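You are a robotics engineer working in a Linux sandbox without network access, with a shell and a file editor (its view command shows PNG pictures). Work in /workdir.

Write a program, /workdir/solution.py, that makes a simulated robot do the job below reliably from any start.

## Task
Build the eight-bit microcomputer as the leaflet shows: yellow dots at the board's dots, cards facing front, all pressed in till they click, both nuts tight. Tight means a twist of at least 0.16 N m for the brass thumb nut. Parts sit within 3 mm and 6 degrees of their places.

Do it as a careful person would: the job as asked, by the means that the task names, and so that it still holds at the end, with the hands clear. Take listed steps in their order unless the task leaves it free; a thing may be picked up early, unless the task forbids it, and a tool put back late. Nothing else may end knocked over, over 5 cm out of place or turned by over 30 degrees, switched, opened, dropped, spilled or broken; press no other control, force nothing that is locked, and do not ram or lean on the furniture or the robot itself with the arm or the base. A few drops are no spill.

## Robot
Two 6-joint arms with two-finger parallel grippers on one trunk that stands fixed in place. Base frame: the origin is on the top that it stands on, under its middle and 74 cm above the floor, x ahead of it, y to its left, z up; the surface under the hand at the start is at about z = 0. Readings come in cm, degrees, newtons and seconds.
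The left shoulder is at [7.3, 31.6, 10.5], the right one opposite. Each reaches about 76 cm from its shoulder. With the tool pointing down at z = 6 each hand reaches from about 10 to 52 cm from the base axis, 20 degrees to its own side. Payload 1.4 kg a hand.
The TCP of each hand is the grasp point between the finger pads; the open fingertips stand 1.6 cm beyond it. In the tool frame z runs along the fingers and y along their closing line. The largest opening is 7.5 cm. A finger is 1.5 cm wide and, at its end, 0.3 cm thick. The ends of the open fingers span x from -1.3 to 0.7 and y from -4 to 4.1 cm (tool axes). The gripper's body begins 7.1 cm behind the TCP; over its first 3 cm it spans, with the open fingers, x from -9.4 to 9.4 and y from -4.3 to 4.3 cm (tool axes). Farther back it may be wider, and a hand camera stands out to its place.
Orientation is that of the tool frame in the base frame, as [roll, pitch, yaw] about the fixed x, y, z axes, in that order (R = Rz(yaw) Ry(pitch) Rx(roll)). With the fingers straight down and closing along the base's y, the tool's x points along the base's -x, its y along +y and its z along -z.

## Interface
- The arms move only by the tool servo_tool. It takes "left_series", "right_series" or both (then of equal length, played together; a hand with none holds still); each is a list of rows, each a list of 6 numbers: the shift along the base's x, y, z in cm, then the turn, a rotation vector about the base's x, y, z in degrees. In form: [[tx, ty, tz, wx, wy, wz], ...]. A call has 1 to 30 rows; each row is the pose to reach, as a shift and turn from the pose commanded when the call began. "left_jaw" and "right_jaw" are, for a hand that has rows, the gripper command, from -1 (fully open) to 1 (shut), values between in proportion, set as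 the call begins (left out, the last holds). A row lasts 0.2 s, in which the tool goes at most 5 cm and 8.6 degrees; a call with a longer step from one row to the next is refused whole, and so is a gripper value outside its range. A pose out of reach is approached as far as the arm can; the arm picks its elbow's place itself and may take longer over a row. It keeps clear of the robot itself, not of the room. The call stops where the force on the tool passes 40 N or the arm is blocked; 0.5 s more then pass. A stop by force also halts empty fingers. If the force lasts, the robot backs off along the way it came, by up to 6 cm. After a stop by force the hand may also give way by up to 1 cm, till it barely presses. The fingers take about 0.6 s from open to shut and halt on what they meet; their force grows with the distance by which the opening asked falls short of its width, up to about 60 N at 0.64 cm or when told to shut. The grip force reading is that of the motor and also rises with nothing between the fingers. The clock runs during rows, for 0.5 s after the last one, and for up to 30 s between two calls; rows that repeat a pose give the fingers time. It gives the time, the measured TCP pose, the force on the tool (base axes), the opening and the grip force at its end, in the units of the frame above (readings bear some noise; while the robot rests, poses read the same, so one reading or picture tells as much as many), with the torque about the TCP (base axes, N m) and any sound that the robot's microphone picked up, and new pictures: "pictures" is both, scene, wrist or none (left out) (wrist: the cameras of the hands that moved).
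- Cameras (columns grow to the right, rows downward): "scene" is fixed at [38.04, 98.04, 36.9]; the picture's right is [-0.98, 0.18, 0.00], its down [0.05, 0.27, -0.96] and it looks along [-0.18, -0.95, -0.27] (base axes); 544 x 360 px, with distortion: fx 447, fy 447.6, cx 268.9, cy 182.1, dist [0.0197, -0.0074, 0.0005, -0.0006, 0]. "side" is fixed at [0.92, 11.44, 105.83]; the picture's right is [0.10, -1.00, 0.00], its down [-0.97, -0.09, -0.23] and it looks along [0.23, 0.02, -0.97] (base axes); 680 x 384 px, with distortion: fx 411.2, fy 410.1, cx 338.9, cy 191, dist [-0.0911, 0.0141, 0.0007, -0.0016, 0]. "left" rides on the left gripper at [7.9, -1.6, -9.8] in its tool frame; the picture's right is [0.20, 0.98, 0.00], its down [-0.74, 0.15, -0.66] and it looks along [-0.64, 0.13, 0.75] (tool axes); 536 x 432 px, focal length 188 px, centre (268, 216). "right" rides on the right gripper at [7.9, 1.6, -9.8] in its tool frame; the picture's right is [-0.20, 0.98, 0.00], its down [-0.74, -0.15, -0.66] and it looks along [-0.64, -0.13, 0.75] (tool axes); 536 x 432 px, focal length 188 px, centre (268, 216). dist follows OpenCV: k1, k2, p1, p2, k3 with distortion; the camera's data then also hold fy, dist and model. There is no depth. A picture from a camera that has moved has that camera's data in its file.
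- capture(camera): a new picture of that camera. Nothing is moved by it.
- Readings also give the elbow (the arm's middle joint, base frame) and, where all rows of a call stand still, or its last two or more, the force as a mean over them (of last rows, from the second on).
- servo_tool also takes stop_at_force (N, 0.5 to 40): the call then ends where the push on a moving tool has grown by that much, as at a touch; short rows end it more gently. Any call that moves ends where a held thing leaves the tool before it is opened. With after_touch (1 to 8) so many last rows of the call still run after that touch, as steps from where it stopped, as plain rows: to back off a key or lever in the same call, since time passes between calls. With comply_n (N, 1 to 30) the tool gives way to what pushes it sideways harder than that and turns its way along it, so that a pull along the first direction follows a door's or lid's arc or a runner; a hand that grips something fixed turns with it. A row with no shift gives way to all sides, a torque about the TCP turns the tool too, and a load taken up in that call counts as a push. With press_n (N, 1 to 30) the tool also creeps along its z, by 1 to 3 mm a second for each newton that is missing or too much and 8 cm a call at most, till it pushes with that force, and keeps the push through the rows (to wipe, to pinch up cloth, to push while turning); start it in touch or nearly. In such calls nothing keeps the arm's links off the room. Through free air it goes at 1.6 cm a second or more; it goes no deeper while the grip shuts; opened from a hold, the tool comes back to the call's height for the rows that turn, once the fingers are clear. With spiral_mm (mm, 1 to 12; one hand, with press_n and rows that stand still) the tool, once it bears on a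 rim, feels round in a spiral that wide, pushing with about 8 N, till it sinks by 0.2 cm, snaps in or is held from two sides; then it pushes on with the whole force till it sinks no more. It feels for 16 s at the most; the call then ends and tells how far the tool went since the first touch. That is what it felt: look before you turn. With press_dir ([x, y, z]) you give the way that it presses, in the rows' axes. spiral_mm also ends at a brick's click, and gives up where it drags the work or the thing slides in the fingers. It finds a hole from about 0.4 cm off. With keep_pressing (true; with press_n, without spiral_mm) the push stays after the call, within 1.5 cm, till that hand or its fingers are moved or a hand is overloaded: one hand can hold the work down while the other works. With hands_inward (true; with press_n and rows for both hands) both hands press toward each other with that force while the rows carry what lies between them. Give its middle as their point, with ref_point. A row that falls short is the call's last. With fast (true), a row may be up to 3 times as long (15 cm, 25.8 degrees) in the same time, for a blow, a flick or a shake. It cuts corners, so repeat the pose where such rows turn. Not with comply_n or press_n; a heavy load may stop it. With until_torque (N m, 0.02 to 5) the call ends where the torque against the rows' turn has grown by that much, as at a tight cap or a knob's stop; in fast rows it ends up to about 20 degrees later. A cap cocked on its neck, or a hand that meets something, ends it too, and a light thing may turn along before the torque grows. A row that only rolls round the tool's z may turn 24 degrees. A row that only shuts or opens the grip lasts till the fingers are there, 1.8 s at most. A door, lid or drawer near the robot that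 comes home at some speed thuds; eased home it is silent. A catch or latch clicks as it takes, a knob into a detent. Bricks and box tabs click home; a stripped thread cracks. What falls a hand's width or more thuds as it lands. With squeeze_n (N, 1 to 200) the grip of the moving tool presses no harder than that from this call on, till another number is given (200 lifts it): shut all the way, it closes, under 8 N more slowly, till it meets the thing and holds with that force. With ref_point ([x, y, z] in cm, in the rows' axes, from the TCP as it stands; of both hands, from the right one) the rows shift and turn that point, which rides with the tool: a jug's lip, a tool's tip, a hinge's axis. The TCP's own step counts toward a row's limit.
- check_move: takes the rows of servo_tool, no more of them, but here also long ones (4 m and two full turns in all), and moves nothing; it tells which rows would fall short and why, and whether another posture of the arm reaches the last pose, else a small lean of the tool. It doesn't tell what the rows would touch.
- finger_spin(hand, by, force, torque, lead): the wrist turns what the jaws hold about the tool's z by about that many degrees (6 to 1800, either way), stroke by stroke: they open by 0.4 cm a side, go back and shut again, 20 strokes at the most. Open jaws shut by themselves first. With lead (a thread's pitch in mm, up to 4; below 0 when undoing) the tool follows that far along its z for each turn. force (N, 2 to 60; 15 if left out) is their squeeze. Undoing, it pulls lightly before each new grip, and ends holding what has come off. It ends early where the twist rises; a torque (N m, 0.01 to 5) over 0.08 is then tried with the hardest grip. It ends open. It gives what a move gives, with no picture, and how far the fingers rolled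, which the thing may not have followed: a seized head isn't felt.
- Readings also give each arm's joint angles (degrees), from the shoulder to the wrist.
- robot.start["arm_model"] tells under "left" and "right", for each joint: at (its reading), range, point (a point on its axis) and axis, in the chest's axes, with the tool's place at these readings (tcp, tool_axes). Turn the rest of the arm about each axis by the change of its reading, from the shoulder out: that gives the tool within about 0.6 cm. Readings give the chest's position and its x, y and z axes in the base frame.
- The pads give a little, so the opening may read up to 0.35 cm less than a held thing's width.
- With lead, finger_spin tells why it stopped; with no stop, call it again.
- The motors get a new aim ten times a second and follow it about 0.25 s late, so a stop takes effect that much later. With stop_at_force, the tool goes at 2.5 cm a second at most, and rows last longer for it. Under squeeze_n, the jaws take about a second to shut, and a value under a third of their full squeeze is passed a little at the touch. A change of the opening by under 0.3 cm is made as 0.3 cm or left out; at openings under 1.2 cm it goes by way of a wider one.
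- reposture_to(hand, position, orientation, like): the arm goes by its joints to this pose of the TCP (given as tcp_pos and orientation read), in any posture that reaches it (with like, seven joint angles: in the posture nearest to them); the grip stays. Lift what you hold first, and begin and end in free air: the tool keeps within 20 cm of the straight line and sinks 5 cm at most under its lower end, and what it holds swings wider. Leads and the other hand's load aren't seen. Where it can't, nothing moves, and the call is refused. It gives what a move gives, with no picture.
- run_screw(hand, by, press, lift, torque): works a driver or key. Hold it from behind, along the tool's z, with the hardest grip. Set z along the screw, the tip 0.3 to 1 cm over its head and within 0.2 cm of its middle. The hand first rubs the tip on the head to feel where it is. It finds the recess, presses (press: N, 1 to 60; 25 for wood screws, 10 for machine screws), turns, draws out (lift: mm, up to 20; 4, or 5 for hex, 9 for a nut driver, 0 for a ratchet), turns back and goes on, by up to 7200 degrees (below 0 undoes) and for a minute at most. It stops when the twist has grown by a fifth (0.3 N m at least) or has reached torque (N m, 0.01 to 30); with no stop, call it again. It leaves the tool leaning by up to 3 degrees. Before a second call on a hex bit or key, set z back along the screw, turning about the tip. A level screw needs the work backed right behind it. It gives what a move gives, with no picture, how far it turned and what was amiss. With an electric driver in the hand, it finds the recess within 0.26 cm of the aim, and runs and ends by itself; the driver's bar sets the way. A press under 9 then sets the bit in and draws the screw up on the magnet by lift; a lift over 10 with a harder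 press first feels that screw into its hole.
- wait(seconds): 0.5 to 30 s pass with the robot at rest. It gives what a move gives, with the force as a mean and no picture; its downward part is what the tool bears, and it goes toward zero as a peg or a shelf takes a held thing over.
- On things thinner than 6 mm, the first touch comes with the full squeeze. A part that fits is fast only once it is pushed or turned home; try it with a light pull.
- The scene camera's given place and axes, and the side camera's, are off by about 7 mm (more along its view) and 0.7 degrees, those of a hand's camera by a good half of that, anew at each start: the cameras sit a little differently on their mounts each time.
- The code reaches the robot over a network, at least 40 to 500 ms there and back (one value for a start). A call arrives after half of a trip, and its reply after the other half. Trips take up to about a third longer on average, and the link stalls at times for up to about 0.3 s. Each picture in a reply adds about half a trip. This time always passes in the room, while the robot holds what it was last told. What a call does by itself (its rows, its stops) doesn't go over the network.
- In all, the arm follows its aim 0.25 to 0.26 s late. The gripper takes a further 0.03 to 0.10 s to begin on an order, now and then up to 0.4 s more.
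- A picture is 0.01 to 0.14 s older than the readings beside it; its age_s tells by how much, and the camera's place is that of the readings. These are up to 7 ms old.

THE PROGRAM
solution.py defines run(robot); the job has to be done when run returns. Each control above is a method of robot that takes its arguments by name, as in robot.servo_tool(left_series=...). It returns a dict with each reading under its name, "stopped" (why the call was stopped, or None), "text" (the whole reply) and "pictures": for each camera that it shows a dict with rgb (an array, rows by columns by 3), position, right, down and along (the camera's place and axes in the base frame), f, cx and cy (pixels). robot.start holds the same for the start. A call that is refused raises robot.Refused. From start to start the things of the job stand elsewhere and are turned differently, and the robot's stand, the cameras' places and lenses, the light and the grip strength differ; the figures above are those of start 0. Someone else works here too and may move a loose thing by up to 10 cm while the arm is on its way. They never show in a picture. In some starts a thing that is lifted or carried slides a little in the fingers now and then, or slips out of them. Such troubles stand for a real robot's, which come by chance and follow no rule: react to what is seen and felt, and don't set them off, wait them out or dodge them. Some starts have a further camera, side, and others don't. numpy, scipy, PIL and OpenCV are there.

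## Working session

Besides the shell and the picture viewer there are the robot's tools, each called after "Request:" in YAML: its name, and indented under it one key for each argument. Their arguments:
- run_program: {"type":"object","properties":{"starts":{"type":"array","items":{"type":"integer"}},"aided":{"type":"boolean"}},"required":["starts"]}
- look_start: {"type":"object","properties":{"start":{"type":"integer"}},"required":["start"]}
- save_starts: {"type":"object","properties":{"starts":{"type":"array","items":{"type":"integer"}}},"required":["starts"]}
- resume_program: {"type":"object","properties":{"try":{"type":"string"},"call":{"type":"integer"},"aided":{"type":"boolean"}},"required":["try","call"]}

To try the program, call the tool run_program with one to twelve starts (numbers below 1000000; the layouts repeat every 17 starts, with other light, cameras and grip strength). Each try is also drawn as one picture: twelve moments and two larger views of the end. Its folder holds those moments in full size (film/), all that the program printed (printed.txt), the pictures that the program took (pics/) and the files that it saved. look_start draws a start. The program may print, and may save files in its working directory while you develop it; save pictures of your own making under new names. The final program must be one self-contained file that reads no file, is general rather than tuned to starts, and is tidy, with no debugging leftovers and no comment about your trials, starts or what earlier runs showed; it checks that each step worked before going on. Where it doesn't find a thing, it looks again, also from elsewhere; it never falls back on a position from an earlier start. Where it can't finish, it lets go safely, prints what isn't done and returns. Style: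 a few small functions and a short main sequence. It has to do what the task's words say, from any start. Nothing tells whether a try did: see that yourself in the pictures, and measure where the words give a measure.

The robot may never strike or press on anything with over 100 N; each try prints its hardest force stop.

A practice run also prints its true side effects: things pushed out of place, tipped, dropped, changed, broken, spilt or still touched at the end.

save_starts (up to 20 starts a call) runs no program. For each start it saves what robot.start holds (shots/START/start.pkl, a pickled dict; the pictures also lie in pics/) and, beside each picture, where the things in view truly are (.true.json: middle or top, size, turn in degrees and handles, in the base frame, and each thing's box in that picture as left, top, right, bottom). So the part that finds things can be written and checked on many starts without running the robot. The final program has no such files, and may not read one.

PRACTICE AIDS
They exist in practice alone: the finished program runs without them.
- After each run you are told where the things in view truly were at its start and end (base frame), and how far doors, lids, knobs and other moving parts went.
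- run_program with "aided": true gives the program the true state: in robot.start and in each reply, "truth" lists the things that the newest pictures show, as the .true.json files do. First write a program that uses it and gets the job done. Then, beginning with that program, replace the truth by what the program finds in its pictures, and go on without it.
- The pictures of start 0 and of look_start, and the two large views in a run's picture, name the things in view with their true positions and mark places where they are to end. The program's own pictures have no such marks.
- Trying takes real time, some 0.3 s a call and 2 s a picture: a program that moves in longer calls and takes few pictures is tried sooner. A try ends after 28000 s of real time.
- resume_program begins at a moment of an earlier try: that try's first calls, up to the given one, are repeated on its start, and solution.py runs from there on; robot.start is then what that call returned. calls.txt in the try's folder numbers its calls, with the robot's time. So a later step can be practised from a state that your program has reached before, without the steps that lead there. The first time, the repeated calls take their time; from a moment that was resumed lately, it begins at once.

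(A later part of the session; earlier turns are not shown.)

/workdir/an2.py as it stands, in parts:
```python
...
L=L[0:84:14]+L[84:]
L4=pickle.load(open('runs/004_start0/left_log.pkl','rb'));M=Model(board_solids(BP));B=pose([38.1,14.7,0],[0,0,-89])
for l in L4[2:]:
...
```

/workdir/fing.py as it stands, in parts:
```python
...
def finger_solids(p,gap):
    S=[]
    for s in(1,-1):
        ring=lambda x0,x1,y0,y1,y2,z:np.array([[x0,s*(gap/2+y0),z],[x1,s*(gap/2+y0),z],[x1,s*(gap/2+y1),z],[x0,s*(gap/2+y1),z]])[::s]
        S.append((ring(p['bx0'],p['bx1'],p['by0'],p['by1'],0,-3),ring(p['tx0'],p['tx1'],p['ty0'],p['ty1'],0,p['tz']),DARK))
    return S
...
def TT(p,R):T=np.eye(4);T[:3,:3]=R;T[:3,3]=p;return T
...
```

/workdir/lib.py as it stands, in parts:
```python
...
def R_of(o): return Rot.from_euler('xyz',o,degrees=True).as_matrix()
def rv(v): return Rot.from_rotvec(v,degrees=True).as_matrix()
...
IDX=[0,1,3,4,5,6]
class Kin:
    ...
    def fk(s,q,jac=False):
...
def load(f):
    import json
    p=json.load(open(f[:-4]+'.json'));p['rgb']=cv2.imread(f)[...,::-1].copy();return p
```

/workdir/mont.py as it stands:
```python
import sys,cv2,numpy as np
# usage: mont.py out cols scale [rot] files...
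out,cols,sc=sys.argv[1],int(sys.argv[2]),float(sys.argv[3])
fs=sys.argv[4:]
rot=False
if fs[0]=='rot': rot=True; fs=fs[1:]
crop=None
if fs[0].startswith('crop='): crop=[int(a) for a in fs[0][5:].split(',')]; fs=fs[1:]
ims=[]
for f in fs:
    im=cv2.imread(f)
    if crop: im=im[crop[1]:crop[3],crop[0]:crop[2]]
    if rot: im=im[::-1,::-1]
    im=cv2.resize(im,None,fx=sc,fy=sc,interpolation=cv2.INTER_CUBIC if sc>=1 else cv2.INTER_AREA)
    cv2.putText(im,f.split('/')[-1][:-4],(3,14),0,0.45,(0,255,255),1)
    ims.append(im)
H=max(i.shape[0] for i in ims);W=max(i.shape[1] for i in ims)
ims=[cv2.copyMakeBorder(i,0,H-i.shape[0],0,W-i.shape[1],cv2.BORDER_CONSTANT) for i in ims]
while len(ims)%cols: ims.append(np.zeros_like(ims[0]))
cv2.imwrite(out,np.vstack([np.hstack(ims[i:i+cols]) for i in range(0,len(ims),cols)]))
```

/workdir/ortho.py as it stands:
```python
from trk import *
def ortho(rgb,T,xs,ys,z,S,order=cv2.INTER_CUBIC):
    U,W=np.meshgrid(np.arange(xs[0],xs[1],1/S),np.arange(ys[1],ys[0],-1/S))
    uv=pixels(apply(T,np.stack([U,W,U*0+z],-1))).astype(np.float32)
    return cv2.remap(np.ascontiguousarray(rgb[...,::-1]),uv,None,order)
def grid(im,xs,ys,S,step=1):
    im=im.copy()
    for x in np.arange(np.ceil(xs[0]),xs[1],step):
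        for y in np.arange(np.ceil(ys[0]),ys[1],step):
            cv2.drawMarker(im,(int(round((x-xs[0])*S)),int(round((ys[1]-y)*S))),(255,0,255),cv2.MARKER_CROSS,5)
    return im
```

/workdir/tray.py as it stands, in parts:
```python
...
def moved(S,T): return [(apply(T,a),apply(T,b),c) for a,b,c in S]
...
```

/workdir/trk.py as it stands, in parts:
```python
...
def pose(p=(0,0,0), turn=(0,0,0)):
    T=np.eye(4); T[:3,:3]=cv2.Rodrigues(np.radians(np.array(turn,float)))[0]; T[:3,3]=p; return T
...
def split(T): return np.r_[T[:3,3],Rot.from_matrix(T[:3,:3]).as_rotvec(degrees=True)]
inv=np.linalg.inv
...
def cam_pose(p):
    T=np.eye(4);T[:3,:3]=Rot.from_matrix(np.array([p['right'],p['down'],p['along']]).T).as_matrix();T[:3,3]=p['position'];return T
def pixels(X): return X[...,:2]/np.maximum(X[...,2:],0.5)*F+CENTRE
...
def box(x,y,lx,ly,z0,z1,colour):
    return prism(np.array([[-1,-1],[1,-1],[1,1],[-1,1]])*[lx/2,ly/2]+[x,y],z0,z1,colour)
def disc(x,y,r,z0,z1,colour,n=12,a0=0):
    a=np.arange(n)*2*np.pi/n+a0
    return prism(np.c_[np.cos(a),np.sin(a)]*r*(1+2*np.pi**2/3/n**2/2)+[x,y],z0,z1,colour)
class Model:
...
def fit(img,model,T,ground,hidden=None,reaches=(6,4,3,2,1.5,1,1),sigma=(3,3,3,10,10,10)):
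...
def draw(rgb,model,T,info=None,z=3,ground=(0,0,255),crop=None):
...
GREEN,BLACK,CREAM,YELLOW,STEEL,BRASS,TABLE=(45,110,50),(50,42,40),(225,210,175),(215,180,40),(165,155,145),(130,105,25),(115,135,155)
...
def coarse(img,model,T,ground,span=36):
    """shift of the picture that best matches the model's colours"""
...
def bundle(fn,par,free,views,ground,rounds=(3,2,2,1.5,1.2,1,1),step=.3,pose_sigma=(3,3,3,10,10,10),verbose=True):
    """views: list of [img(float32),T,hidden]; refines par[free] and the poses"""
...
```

View /workdir/v/a.png

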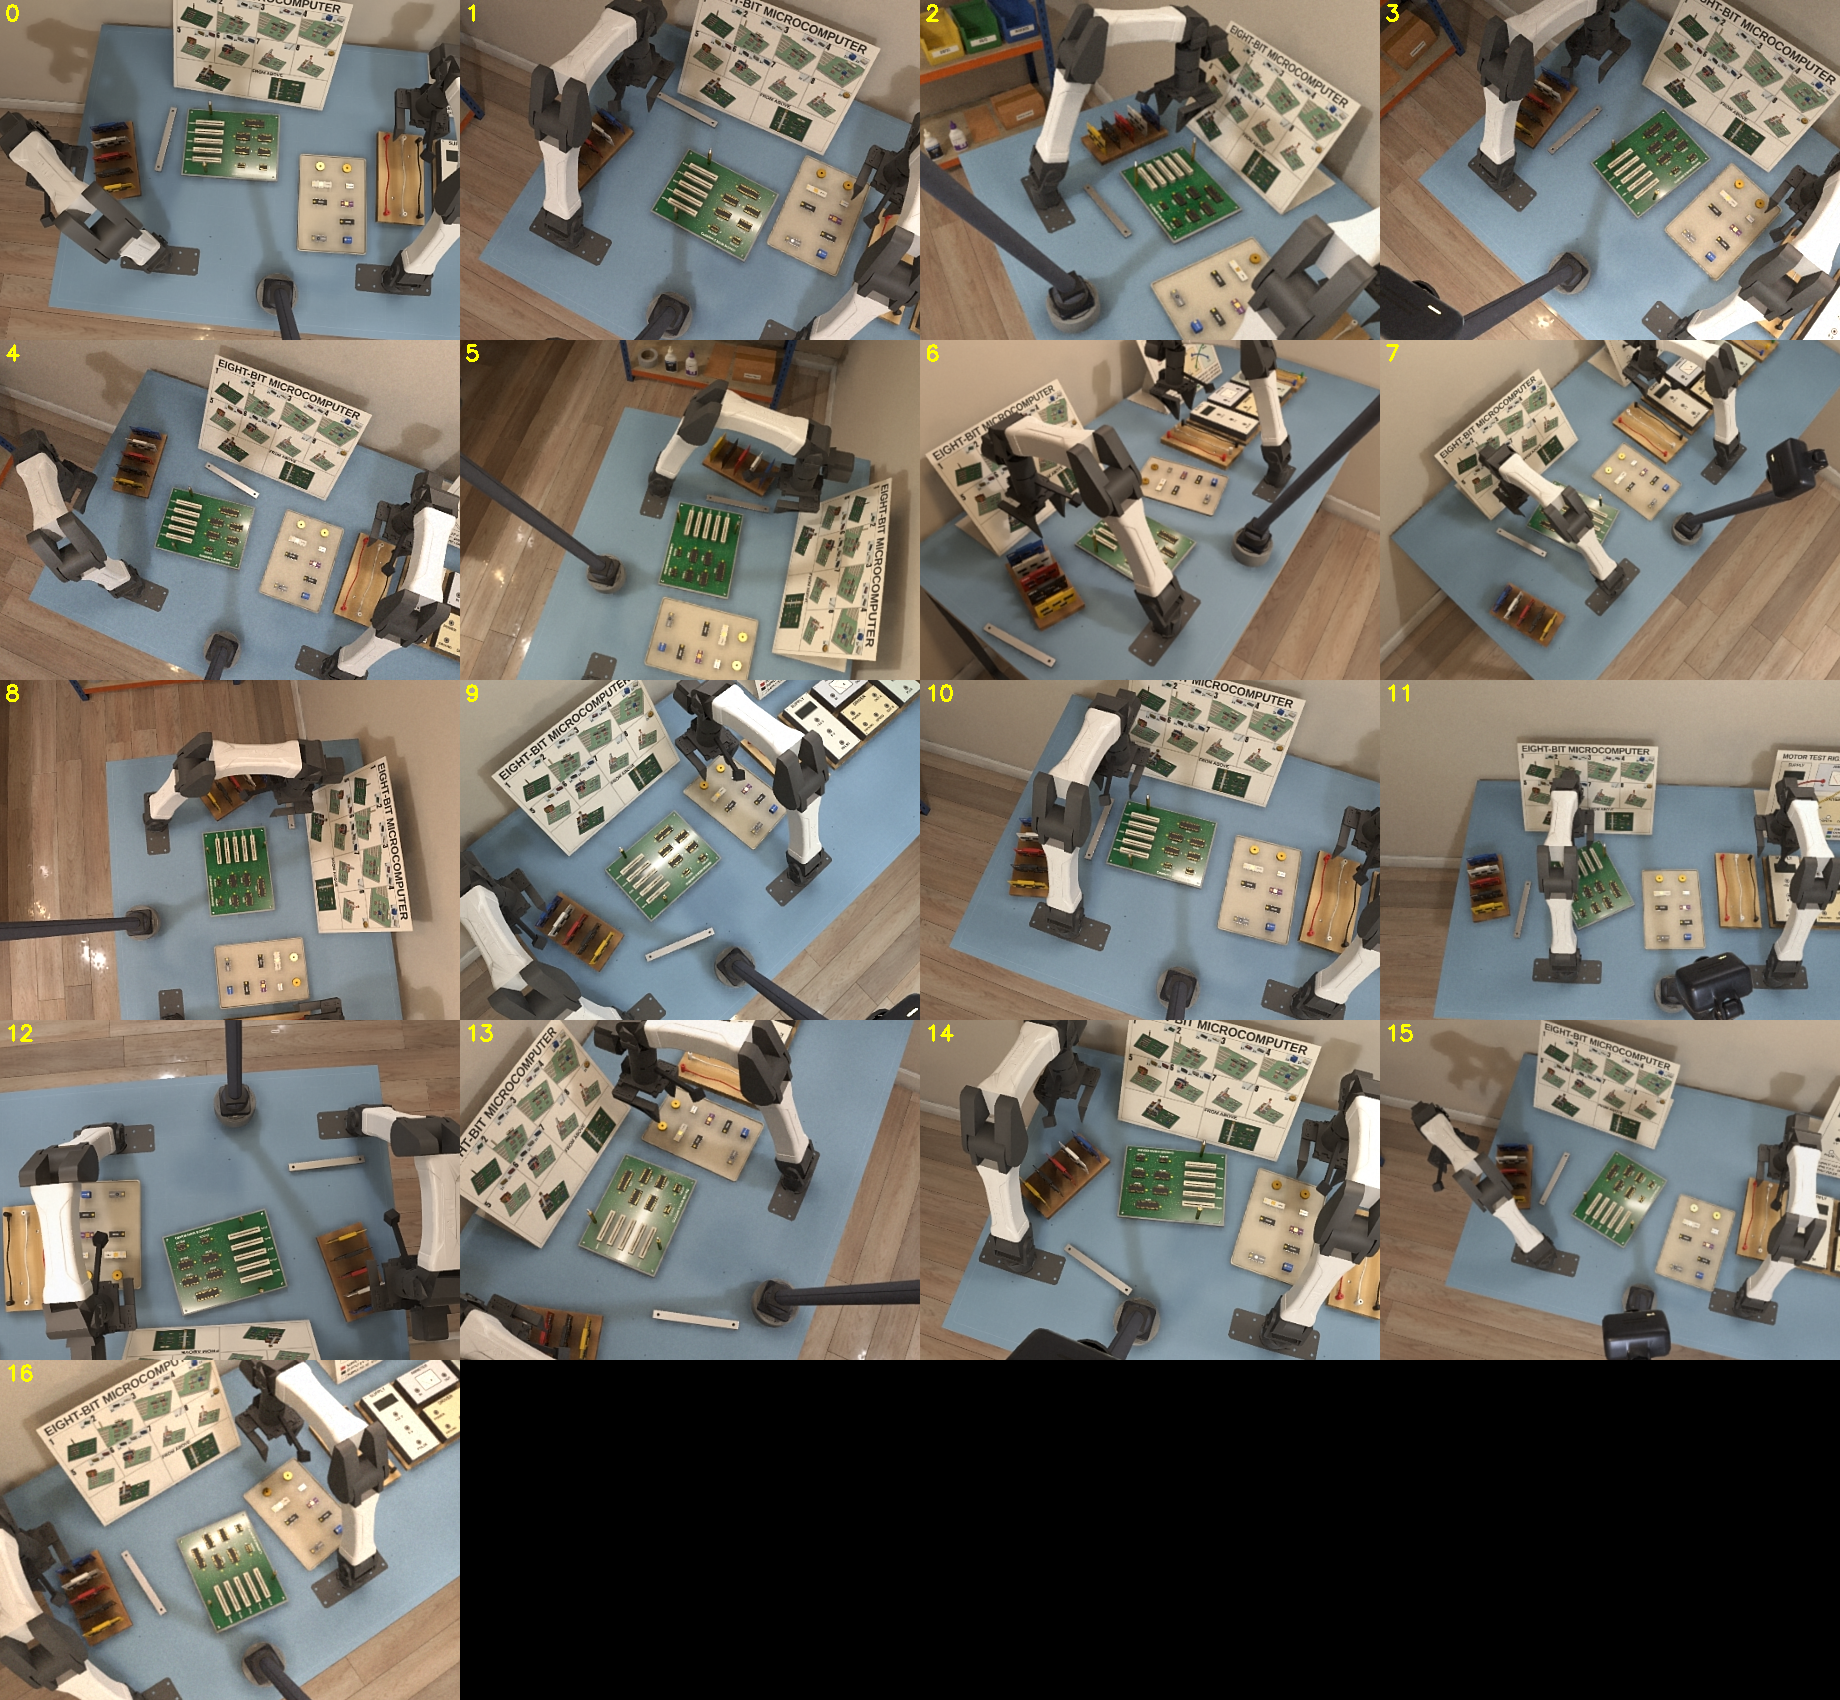

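```bash
cd /workdir; python3 - <<'E'
from lib import *
L=pickle.load(open('runs/004_start0/left_log.pkl','rb'))
ims=[]
for i,l in enumerate(L):
    im=l['pic']['rgb'][:270,:,::-1][::-1,::-1].copy(); cv2.putText(im,'%d %s'%(i,np.round(l['p']).astype(int)),(5,20),0,.6,(0,255,255),2); ims.append(cv2.resize(im,None,fx=.6,fy=.6,interpolation=cv2.INTER_AREA))
print(len(ims))
while len(ims)%5: ims.append(np.zeros_like(ims[0]))
cv2.imwrite('v/a.png',np.vstack([np.hstack(ims[i:i+5]) for i in range(0,len(ims),5)]))
E
```

```text
17
```

View /workdir/v/a.png

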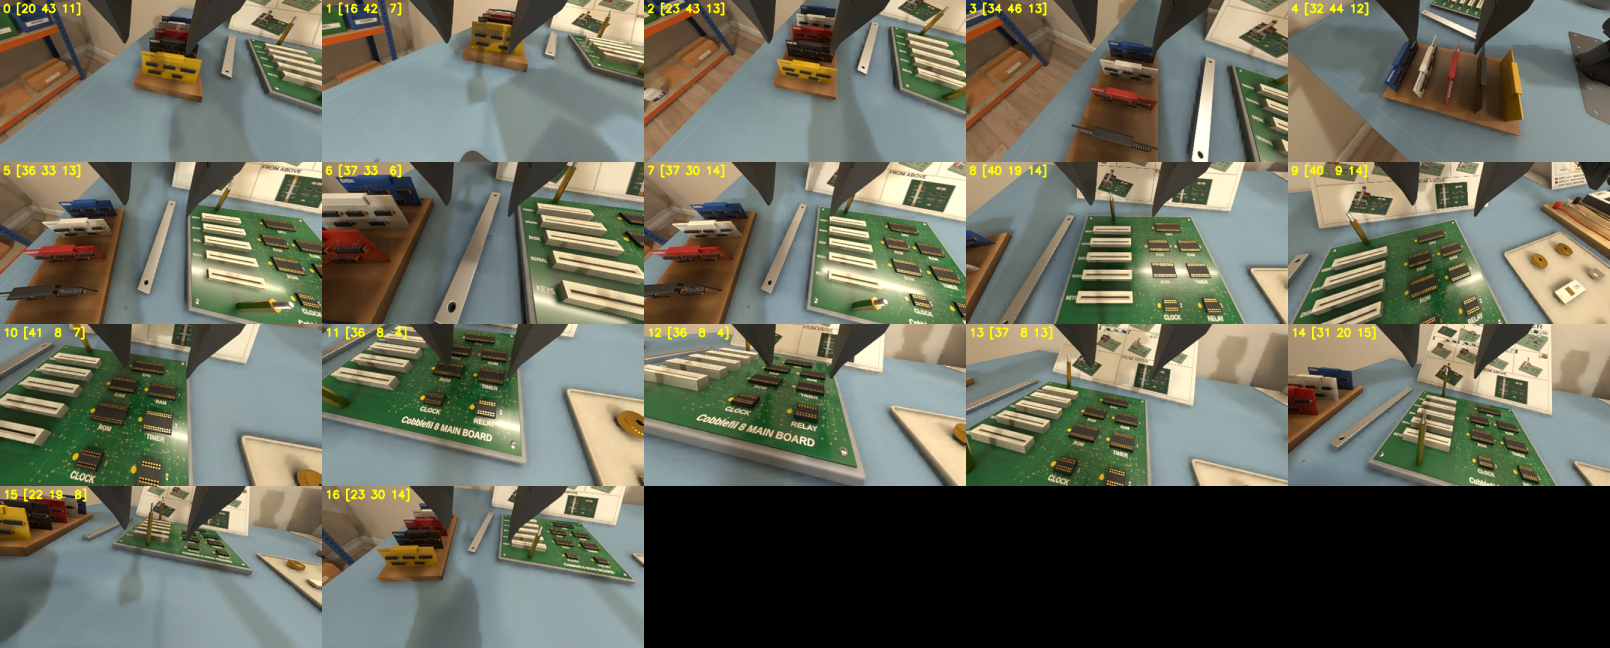

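```bash
cd /workdir; python3 - <<'E'
from lib import *
L=pickle.load(open('runs/004_start0/left_log.pkl','rb'))
def c(i,x0,y0,x1,y1,z):
    im=L[i]['pic']['rgb'][:270,:,::-1][::-1,::-1][y0:y1,x0:x1]; return cv2.resize(im,None,fx=z,fy=z,interpolation=cv2.INTER_CUBIC)
a=np.hstack([c(0,210,20,360,180,5),c(4,140,50,400,210,5)[:800,:1200]])
b=np.hstack([c(3,160,50,290,250,4),c(6,0,0,200,200,4),c(1,215,0,370,100,4).repeat(1,0)[:400].tolist() and np.vstack([c(1,215,0,370,100,4),c(16,80,70,235,170,4)])])
W=max(a.shape[1],b.shape[1]);p=lambda x:cv2.copyMakeBorder(x,0,0,0,W-x.shape[1],0)
cv2.imwrite('v/a.png',np.vstack([p(a),p(b)]))
E
```

```text
(no output)
```

View /workdir/v/a.png

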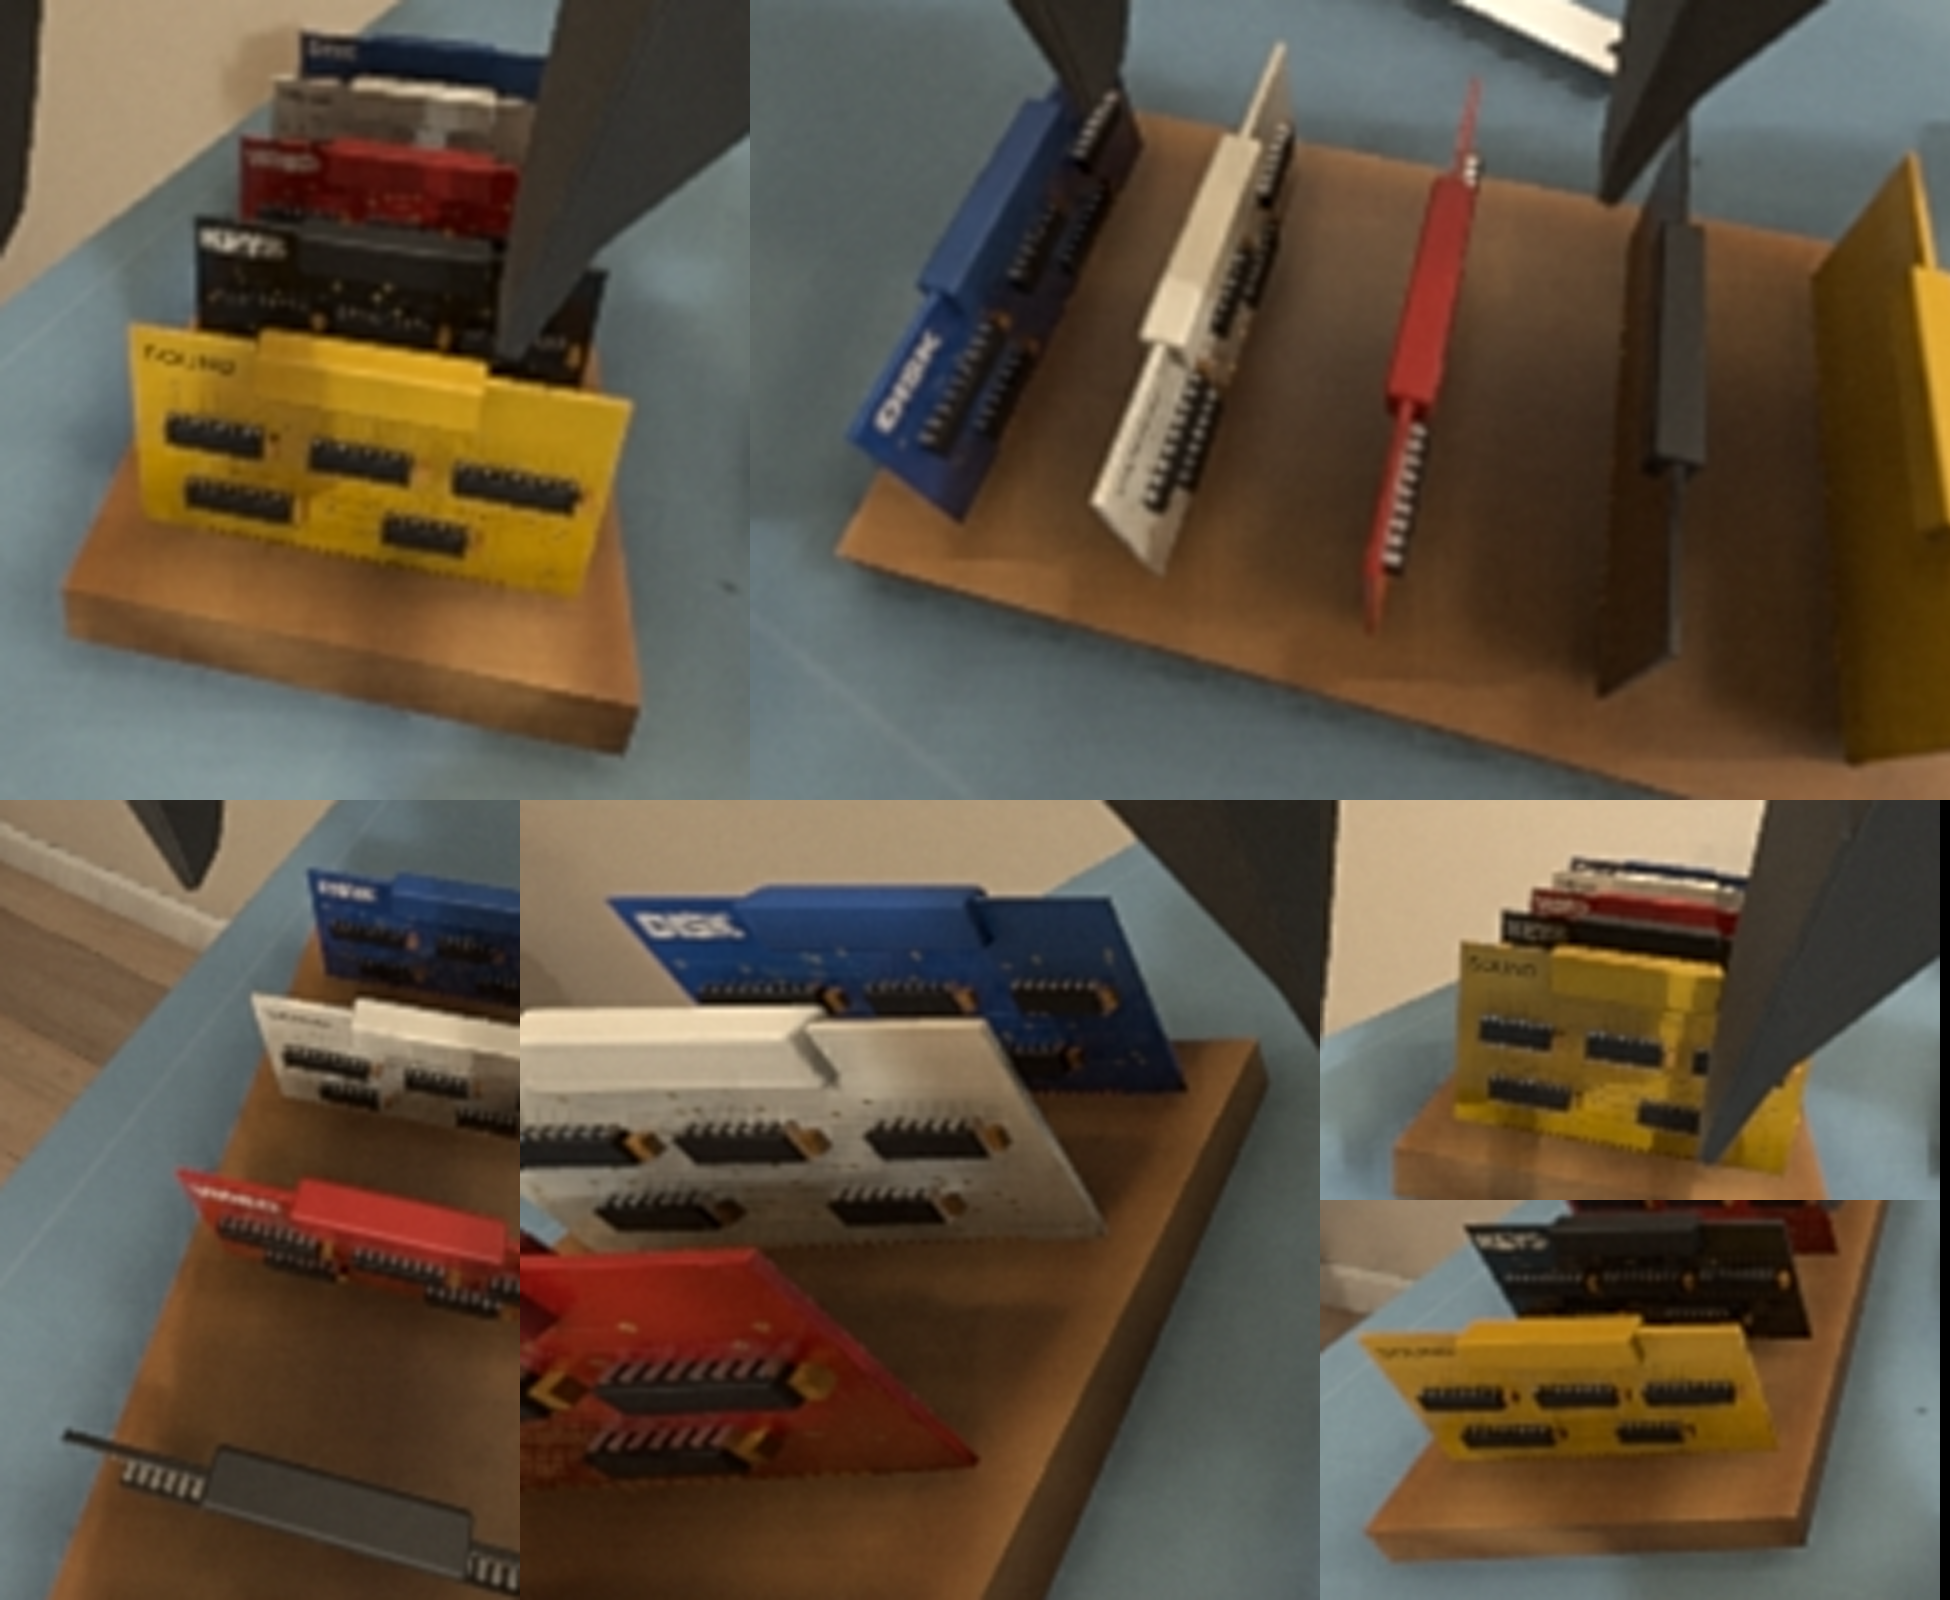

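```bash
cd /workdir; cat > rack.py <<'E'
from lib import *
from trk import *
from tray import moved
CC=dict(yellow=(200,155,15),black=(40,36,30),red=(150,30,25),white=(195,180,155),blue=(30,60,115))
WOOD=(135,90,50)
def card_solids(c,p):
    k=np.array(CC[c],float)
    return [box(0,0,9.2,p['t'],.8,p['top'],k),box(0,0,p['tl'],p['tw'],p['tb'],6.2,k*1.1)]
def rack_solids(p):
    S=[box(p['cx'],p['cy'],p['rw'],p['rl'],0,p['rh'],WOOD)]
    for i,c in enumerate(CC): S+=moved(card_solids(c,p),pose([p['x%d'%i],(i-2)*4.2+p['y%d'%i],.8],[p['a%d'%i],0,0]))
    return S
RP=dict(t=.16,top=6.1,tl=4.,tw=.7,tb=5.1,cx=0,cy=0,rw=11.,rl=22.,rh=1.6)
for i in range(5): RP.update({'x%d'%i:0,'y%d'%i:0,'a%d'%i:0})
def bar_solids(p):
    return [box(0,0,p['w'],18.6,p['b'],p['h'],(200,195,185))]+[disc(0,s*p['y'],p['r'],p['h'],p['h']+.01,(40,40,40),10) for s in(1,-1)]
AP=dict(w=1.8,b=0,h=1.,y=8.2,r=.4)
if __name__=='__main__':
    L=pickle.load(open('runs/004_start0/left_log.pkl','rb'));M=Model(rack_solids(RP),.25);views=[];W=pose([30.4,45.1,0],[0,0,-75])
    from xp import FPAR,finger_solids,MOUNT
    m=np.zeros((432,536),np.uint8);m[262:]=1
    for a,b,c in moved(finger_solids({**FPAR,'bx1':.9,'by1':2.8,'ty0':-.3,'by0':-.2,'ty1':.5,'tz':1.8},7.5),inv(MOUNT['left'])): cv2.fillConvexPoly(m,cv2.convexHull(pixels(np.vstack([a,b])).round().astype(np.int32)),1)
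    for k in(0,1,2,3,4,5,6,7,16):
        p=L[k]['pic'];img=p['rgb'].astype(np.float32);T=inv(cam_pose(p))@W
        T=coarse(img,M,T,TABLE);T,info=fit(img,M,T,TABLE,m,reaches=(8,8,6,6,4,4,3,3,2,2));print(k,round(info['q'],2),split(inv(cam_pose(p))@W@inv(T)))
        if info['q']>.25: views.append([img,T,m])
    free=[k for k in RP if k not in('x2','y2')]
    par=bundle(rack_solids,RP,free,views,TABLE,rounds=(4,4,3,3,3,2,2,2,1.5,1.5,1,1,1),step=.25,verbose=False)
    print({k:round(float(v),2) for k,v in par.items()});pickle.dump((par,views),open('rack_ba.pkl','wb'))
    M=Model(rack_solids(par),.25)
    for n,k in enumerate((0,3,4,len(views)-1)):
        T,info=fit(views[k][0],M,views[k][1],TABLE,m,reaches=(1.5,1.5));cv2.imwrite(f'v/f{n:02d}.png',draw(views[k][0].astype(np.uint8),M,T,info,z=3,crop=(130,10,460,250)))
E
python3 rack.py; python3 mont.py v/a.png 2 .9 v/f0[0-3].png; python3 -c "
from lib import *
st=pickle.load(open('shots/0/start.pkl','rb'))
k=Kin(st,'right');print(k.rng.T)
np.set_printoptions(precision=3)
for q in([0,0,0,0,0,0],):
  R=np.eye(3);t=np.zeros(3)
  for i in range(6):
    print(R@k.pt[i]+t,R@k.ax[i]);Ri=rv(k.ax[i]*(q[i]-k.at[i]));t=t+R@(k.pt[i]-Ri@k.pt[i]);R=R@Ri
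  print(k.fk(q))
print(st['arm_model']['right'])
"
```

```text
0 0.42 [ 0.52  0.67 -2.05 -0.41  1.52  0.55]
1 0.54 [-0.38  0.   -2.19 -1.1   2.8   0.6 ]
2 0.41 [-0.85  0.56 -1.56 -0.37  3.24 -0.74]
3 0.42 [-0.32  0.09 -0.34 -1.23  2.07 -0.93]
4 0.4 [-0.99  0.06 -0.96  0.81  1.9  -0.46]
5 0.46 [-0.77 -0.11 -0.3  -2.12  2.05 -0.52]
6 0.49 [-0.66 -0.28 -0.54 -2.81  1.94 -0.59]
7 0.48 [-0.89 -0.08 -0.37 -2.53  1.95 -0.85]
16 0.43 [-0.82 -0.23 -0.51 -3.21  1.89 -0.61]
{'t': 0.16, 'top': 6.11, 'tl': 4.16, 'tw': 0.8, 'tb': 5.24, 'cx': -0.01, 'cy': -0.02, 'rw': 11.26, 'rl': 21.17, 'rh': 1.56, 'x0': -0.02, 'y0': -0.01, 'a0': 2.42, 'x1': -0.01, 'y1': 0.01, 'a1': 2.37, 'x2': 0.0, 'y2': 0.0, 'a2': 2.08, 'x3': 0.01, 'y3': 0.04, 'a3': 2.21, 'x4': -0.01, 'y4': 0.09, 'a4': 2.6}
[[-148.  -88.    2.  -88.    2. -118.]
 [ 173.  118.  175.   88.  178.  118.]]
[  5.98 -29.99   6.42] [0. 0. 1.]
[  7.98  -29.991  10.51 ] [0. 1. 0.]
[  7.977 -29.988  36.911] [ 0.  1. -0.]
[  1.977 -29.989  61.407] [ 0.  1. -0.]
[ -1.981 -29.99   68.806] [ 1. -0.  0.]
[  1.973 -26.458  68.801] [ 0.  1. -0.]
(array([  6.376, -13.36 ,  68.806]), array([[ 1.,  0.,  0.],
       [-0., -0.,  1.],
       [ 0., -1., -0.]]))
{'at': [0.6, 25.35, 0.0, 73.59, 81.66, 89.26, 0.82], 'range': [[-148.0, 173.0], [-88.0, 118.0], [0.0, 0.0], [2.0, 175.0], [-88.0, 88.0], [2.0, 178.0], [-118.0, 118.0]], 'point': [[6.0, -30.0, -4.09], [8.0, -29.98, 0.0], [8.0, -29.98, 0.0], [19.3, -29.86, 23.86], [44.43, -29.6, 25.98], [48.31, -29.56, 18.54], [44.32, -29.55, 15.05]], 'axis': [[0.0, 0.0, 1.0], [-0.0104, 0.9999, 0.0], [0.0, 0.0, 0.0], [-0.0104, 0.9999, 0.0], [-0.0104, 0.9999, 0.0], [-0.9999, -0.0104, 0.0104], [-0.0105, 0.0129, -0.9999]], 'slides': [False, False, False, False, False, False, False], 'tcp': [39.78, -29.37, 2.0], 'tool_axes':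 [[-0.9999, 0.0038, 0.0106], [0.004, 0.9999, 0.0128], [-0.0105, 0.0129, -0.9999]]}
```

View /workdir/v/a.png

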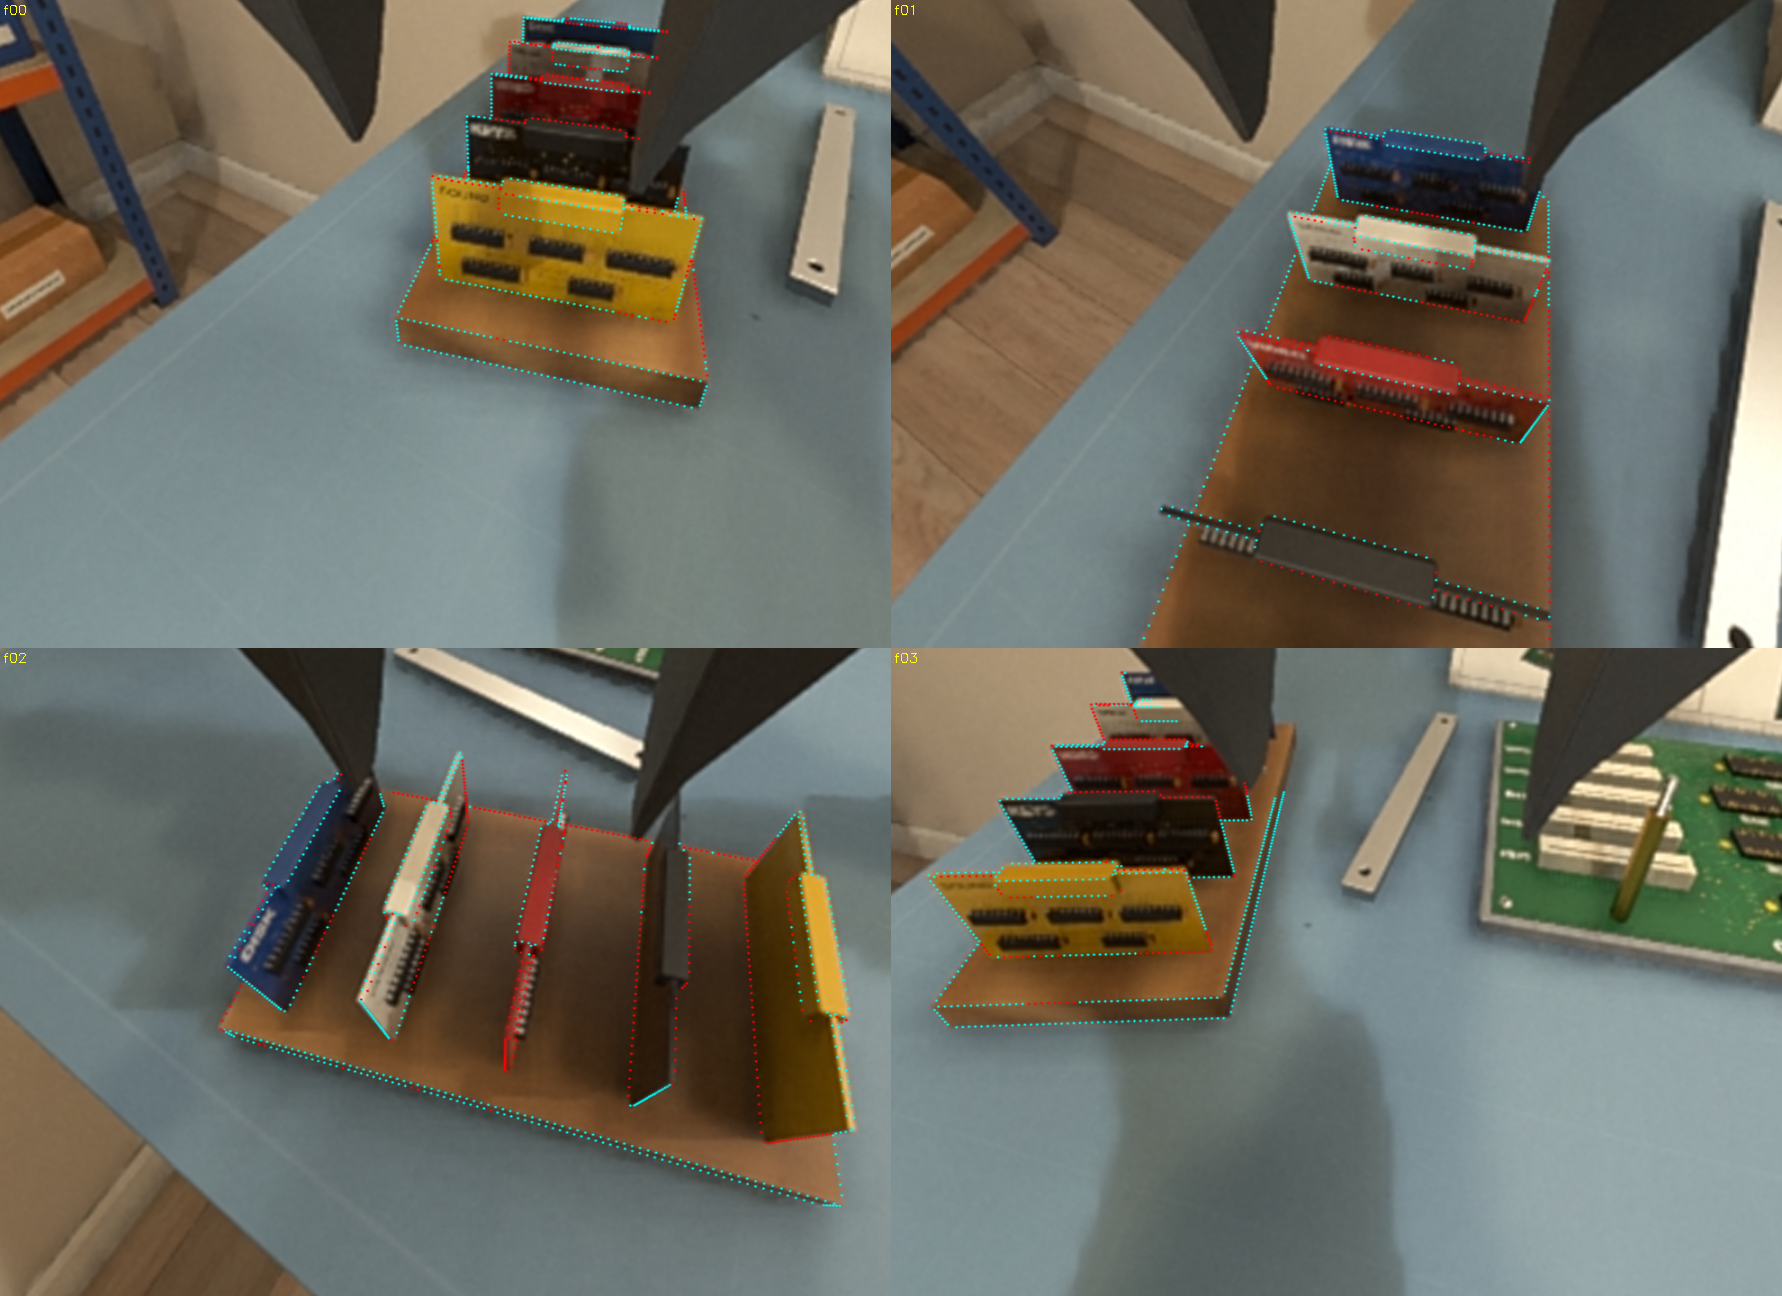

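```bash
cd /workdir
cat an2.py; cat > kin.py <<'E'
import numpy as np
from scipy.spatial.transform import Rotation as Rot
from trk import pose,inv,split
LOW,HIGH=np.array([-148,-88,2,-88,2,-118]),np.array([173,118,175,88,178,118])
BASE=dict(left=np.array([6,30,10.5]),right=np.array([6,-30,10.5]))
LINKS=np.array([[2,0,0],[0,0,26.4],[-6,0,24.5],[0,0,7.4],[0,0,0],[4.4,16.63,0]]);AXES=np.eye(3)[[2,1,1,1,0,1]]
FLANGE=pose(turn=[-90,0,0])
def fk(side,q):
    T=pose(BASE[side])
    for a,l,x in zip(AXES,LINKS,q): T=T@pose(turn=a*x)@pose(l)
    return T@FLANGE
def ik(side,T):
    w=T[...,:3,:]@[-4.4,0,-16.63,1]-BASE[side];q1=np.arctan2(w[...,1],w[...,0])
    M=Rot.from_rotvec(-q1[...,None]*AXES[0]).as_matrix()@T[...,:3,:3]@FLANGE[:3,:3].T
    pitch=np.arctan2(-M[...,0,1],-M[...,2,1])+np.pi;q5=np.arccos(M[...,1,1]);q6=np.arctan2(M[...,1,0],-M[...,1,2])
    r,z=np.hypot(w[...,0],w[...,1])-2-7.4*np.sin(pitch),w[...,2]-7.4*np.cos(pitch)
    a,b=26.4,np.hypot(6,24.5);bend=np.arccos(np.clip((r*r+z*z-a*a-b*b)/(2*a*b),-1,1))
    q2=np.arctan2(r,z)-np.arctan2(b*np.sin(bend),a+b*np.cos(bend));q3=bend+np.arctan2(6,24.5)
    q=np.degrees(np.stack([q1,q2,q3,pitch-q2-q3,q5,q6],-1))
    return q,np.minimum(np.minimum(q-LOW,HIGH-q).min(-1),np.degrees(bend)-12)
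if __name__=='__main__':
    from lib import *
    from fing import TT
    for i in range(0,17,3):
        st=pickle.load(open(f'shots/{i}/start.pkl','rb'));print(st['chest position'],end=' ')
        for s in BASE:
            T=TT(st[s+'_tcp_pos'],R_of(st[s+'_orientation']));q=np.array(st[s+'_joint angles'])[IDX];print(split(inv(T)@fk(s,q)),ik(s,T)[0]-q,end=' ')
        print()
    L=pickle.load(open('runs/004_start0/left_log.pkl','rb'));E=np.array([np.r_[split(inv(TT(l['p'],l['R']))@fk('left',l['q'])),ik('left',TT(l['p'],l['R']))[0]-l['q']] for l in L]);np.set_printoptions(precision=3);print(E.mean(0),E.std(0))
E
python3 kin.py
```

```text
from lib import *
from trk import *
from fing import TT
from scipy.optimize import least_squares
L=pickle.load(open('sweep.pkl','rb'));st=pickle.load(open('shots/0/start.pkl','rb'));K=Kin(st,'left')
L=L[0:84:14]+L[84:]
L4=pickle.load(open('runs/004_start0/left_log.pkl','rb'));M=Model(board_solids(BP));B=pose([38.1,14.7,0],[0,0,-89])
for l in L4[2:]:
    p=l['pic'];img=p['rgb'].astype(np.float32);T=pose([-.9,-.8,-.5],[-3.9,1.2,-.8]);T=inv(T)@inv(cam_pose(p))@B
    T=coarse(img,M,T,TABLE);T,info=fit(img,M,T,TABLE,reaches=(8,6,4,4,3,3,2,2,1.5,1,1))
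    if info['q']>.4 and len(info['i'])>1200: L.append(dict(l,T=T))
X0=pose([7.9,-1.6,-9.8],[-34.37,-27.97,74.67])
for l in L: l['qr']=K.ik(l['p'],l['R'],l['q'])[0]
def res(x,flex):
    out=[]
    for l in L:
        q=l['qr'];p,R,J=K.fk(q,True);h=p+R@[-4.4,0,-13]
        lever=(J[2]+np.cross(J[3:].T,h-p)[:,2]*np.pi/180)*180/np.pi/30
        dq=x[:6]+flex*x[15:21]*-lever
        T=TT(*K.fk(q+dq))@X0@pose(x[6:9],x[9:12])
        E=inv(pose([38.1+x[12],14.7+x[13],0],[0,0,-89+x[14]])@inv(l['T'])@inv(X0))@T@inv(X0)
        out.append(split(E))
    return np.array(out)
for flex in(0,1):
    f=lambda x:np.r_[(res(x,flex)/[.1,.1,.1,.2,.2,.2]).ravel(),x[:6]/3,x[6:9]/.25,x[9:12]/.25,x[12:14]/.05,x[14]/.3,x[15:]/2]
    s=least_squares(f,np.zeros(21));r=res(s.x,flex);print(len(L),s.x,'\n',r.std(0),np.abs(r).max(0))
[-0.02, 0.01, 10.51] [  0.46 -44.58   0.3   -0.7   -0.04   1.2 ] [102.04   0.1   -0.05   0.07  -0.76 100.83] [ 0.02 -0.02 -0.02  0.01  0.01  0.  ] [ 0.03  0.04  0.   -0.05 -0.01  0.03] 
[-0.01, 0.02, 10.5] [-0.    1.18 -0.01 -1.6   0.01  0.6 ] [-1.    0.   -0.02  0.01  1.61 -1.6 ] [-0.02  0.03  0.02  0.01  0.01 -0.1 ] [-0.06 -0.05  0.03  0.01 -0.01  0.04] 
[-0.0, -0.01, 10.49] [-0.01  1.27 -0.   -1.2  -0.09  0.4 ] [-1.34  0.08 -0.13  0.14  1.21 -1.74] [0.   0.03 0.02 0.01 0.11 0.  ] [-0.05 -0.1   0.09 -0.1  -0.01 -0.05] 
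[0.0, -0.01, 10.5] [ 0.03  1.11  0.   -1.2   0.11  0.6 ] [-1.07 -0.01 -0.04 -0.06  1.2  -1.67] [ 0.01 -0.01 -0.01  0.01  0.01  0.1 ] [ 0.03  0.    0.02 -0.03 -0.01 -0.07] 
[0.0, -0.0, 10.51] [-0.05  1.15 -0.02 -1.4  -0.09  0.7 ] [-1.03 -0.01  0.04  0.06  1.4  -1.73] [-0.04  0.    0.01  0.01 -0.09 -0.  ] [-0.   -0.02  0.01  0.09 -0.01 -0.  ] 
[-0.01, 0.01, 10.53] [  0.84 -63.06  -0.07   0.2    0.03   1.5 ] [113.32   0.07  -0.16   0.09  -0.97 111.82] [ 0.01 -0.03  0.05  0.01  0.11  0.  ] [ 0.05 -0.08 -0.01 -0.02 -0.01  0.05] 
[  1.924   8.87   -0.698  -0.59   -0.002 -10.329  -7.333  -0.003  -0.012   0.011  -3.875   4.189] [ 8.952 26.62   1.414  5.817  0.059 40.556 63.229  0.036  0.053  0.039 19.522 65.54 ]
```

```bash
cd /workdir; cat > reach.py <<'E'
from kin import *
import pickle
L=pickle.load(open('layouts.pkl','rb'))
D=pose(turn=[0,180,0])
SOCK=dict(cpu=(5.8,6.2),ram=(3,2.2),ram2=(8.8,2.2),rom=(3,-1.8),timer=(8.8,-1.8),clock=(3,-6),relay=(8.8,-6))
TR=dict(cpu=(-3.09,4.77),ram=(-3.46,0),ram2=(3.78,-4.78),rom=(-3.39,-9.64),timer=(3.75,0),clock=(4.31,4.81),relay=(3.83,-9.57),nut=(-3.7,9.6),nut2=(3.5,9.6))
def lay(i):
    g=lambda n:[pose([*t['centre'][:2],0],[0,0,t['yaw']]) for t in L[i] if n in t['name']][0]
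    return g('main'),g('processor')@pose([3.09,-4.77,0]),g('red c'),g('bar')
def ok(s,T,up,m=4): return min(ik(s,pose([0,0,u])@T)[1] for u in(0,up))>m
def best(A,B,yaws,z,up=2.5,tilts=range(0,51,5)):
    out={}
    for s in BASE:
        for t in sorted([*tilts,*[-a for a in tilts]],key=abs):
            if any(ok(s,A@G,up) and ok(s,B@G,up) for G in[pose([0,0,z],[0,0,y])@D@pose(turn=[0,t,0])@pose([0,0,-1.48]) for y in yaws]): out[s[0]]=t;break
    return ''.join('%s%d'%x for x in out.items()) or 'XXX'
if __name__=='__main__':
  for i in range(17):
    B,T,R,A=lay(i);row=[]
    for n in SOCK: row.append(best(T@pose([*TR[n],.4]),B@pose([*SOCK[n],1.5]),(90,-90),.5))
    row.append('|')
    for k,y in((0,5.2),(-2,2.6),(2,0),(1,-2.6),(-1,-5.2)): row.append(best(R@pose([0,4.2*k,.8]),B@pose([-6.2,y,1.8]),(0,180),5.2))
    row.append('|');row.append(best(A,B@pose([-6.2,0,8]),(90,-90),.2,3)+'/'+best(A@pose(turn=[0,0,180]),B@pose([-6.2,0,8]),(90,-90),.2,3));row.append('|')
    for y in(8.2,-8.2):
        P=B@pose([-6.2,y,9]);row.append(' '.join(s[0]+str(10*sum(ok(s,P@pose([0,0,.5+1.48],[0,0,a])@D,2,2) for a in range(0,360,10))) for s in BASE))
    for n in('nut','nut2'):
        P=T@pose([*TR[n],.4]);row.append(''.join(s[0] for s in BASE if any(ok(s,P@pose([0,0,.5+1.48],[0,0,a])@D,2,2) for a in range(0,360,10))))
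    print(i,' '.join('%-7s'%r if r!='|' else r for r in row))
E
python3 reach.py
```

```text
0 l0r-30  l0r-30  l-10r-15 l0r-20  l-20r-5 l-30r-15 l-5r0   | l0      l0      l0      l0      l0      | l0/XXX  | l50 r0  l250 r0 lr      r      
1 r0      l-45r0  r0      l20r0   r0      r0      r0      | l0      l10     l0      l0      l5      | l0/l0   | l140 r0 l250 r40 r       r      
2 l-5r-25 l0r-25  l-10r-10 l0r15   l-20r-5 l-30r-10 l0r0    | l0      l0      l0      l0      l0      | l0/XXX  | l170 r0 l250 r0 lr      r      
3 r-20    r-10    r-20    l5r-5   r-10    r0      r-5     | l0      l0      l0      l0      l0      | l20/l0  | l240 r0 l90 r250 r       r      
4 l-10r-25 l0r-25  l-20r-10 l0r-15  l25r-5  l20r-10 l5r0    | l0      l0      l10     l0      l0      | l0/l0   | l240 r0 l260 r0 r       r      
5 l-5r0   l0r0    l-5r0   l0r0    l0r0    l15r0   l0r0    | l0      l0      l0      l0      l5      | l0/XXX  | l250 r0 l210 r0 lr      r      
6 l0      l0      l-20    l0      l15     l15     l0      | l0      l0      l0      l0      l0      | l0/l0   | l250 r0 l250 r0 lr      r      
7 l0      l0r-45  l0      l0r-40  l0      l5r-30  l0r-45  | XXX     XXX     XXX     l15     l10     | l10/l0  | l260 r0 l240 r0 lr      lr     
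8 l-35r-5 l-25r-5 r0      l-5r0   l40r0   r0      l40r0   | l0      l0      l0      l0      l0      | l0/l0   | l250 r0 l260 r0 r       r      
9 r0      r0      r0      r0      r0      r0      r0      | l-5r-50 l-5r-35 l0      l0      l0r-40  | r-10/l-5 | l0 r0   l250 r250 r       r      
10 l-10r-25 l0r-25  l-25r-10 l0r-15  l-30r-5 l40r-10 l-15r0  | l0      l0      l0      l0      l0      | l0/XXX  | l180 r0 l250 r0 r       r      
11 l0      l0      l0      l0      l0      l0      l0      | l0      l0      l-10    l0      l0      | l0/l0   | l140 r0 l250 r0 lr      lr     
12 r0      r0      r0      r0      r0      r0      r0      | l-10    l-10r-45 l-10    l-5     l-5     | l-10/l20r-20 | l0 r0   l160 r240 r       r      
13 r0      r0      r0      r0      r0      r0      r0      | l-15    l-10r-50 l-10    l-5     l-5     | l-10r-10/l-10 | l0 r0   l140 r250 r       r      
14 XXX     XXX     XXX     XXX     XXX     XXX     XXX     | l-10    l-10    l-10    l-15    l-15    | l-20/l10r-5 | l40 r250 l0 r0   r       r      
15 l0r-30  l0r-20  l0r-20  l0r-10  l0r-15  l5r-5   l0r-5   | l0      l0      l0      l0      l0      | l0/l0   | l250 r0 l250 r80 lr      r      
16 r0      r0      r0      r0      r0      r0      r0      | l0      l0      l0      l0      l0      | l-5/r-20 | l250 r250 l0 r250 r       r      
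```

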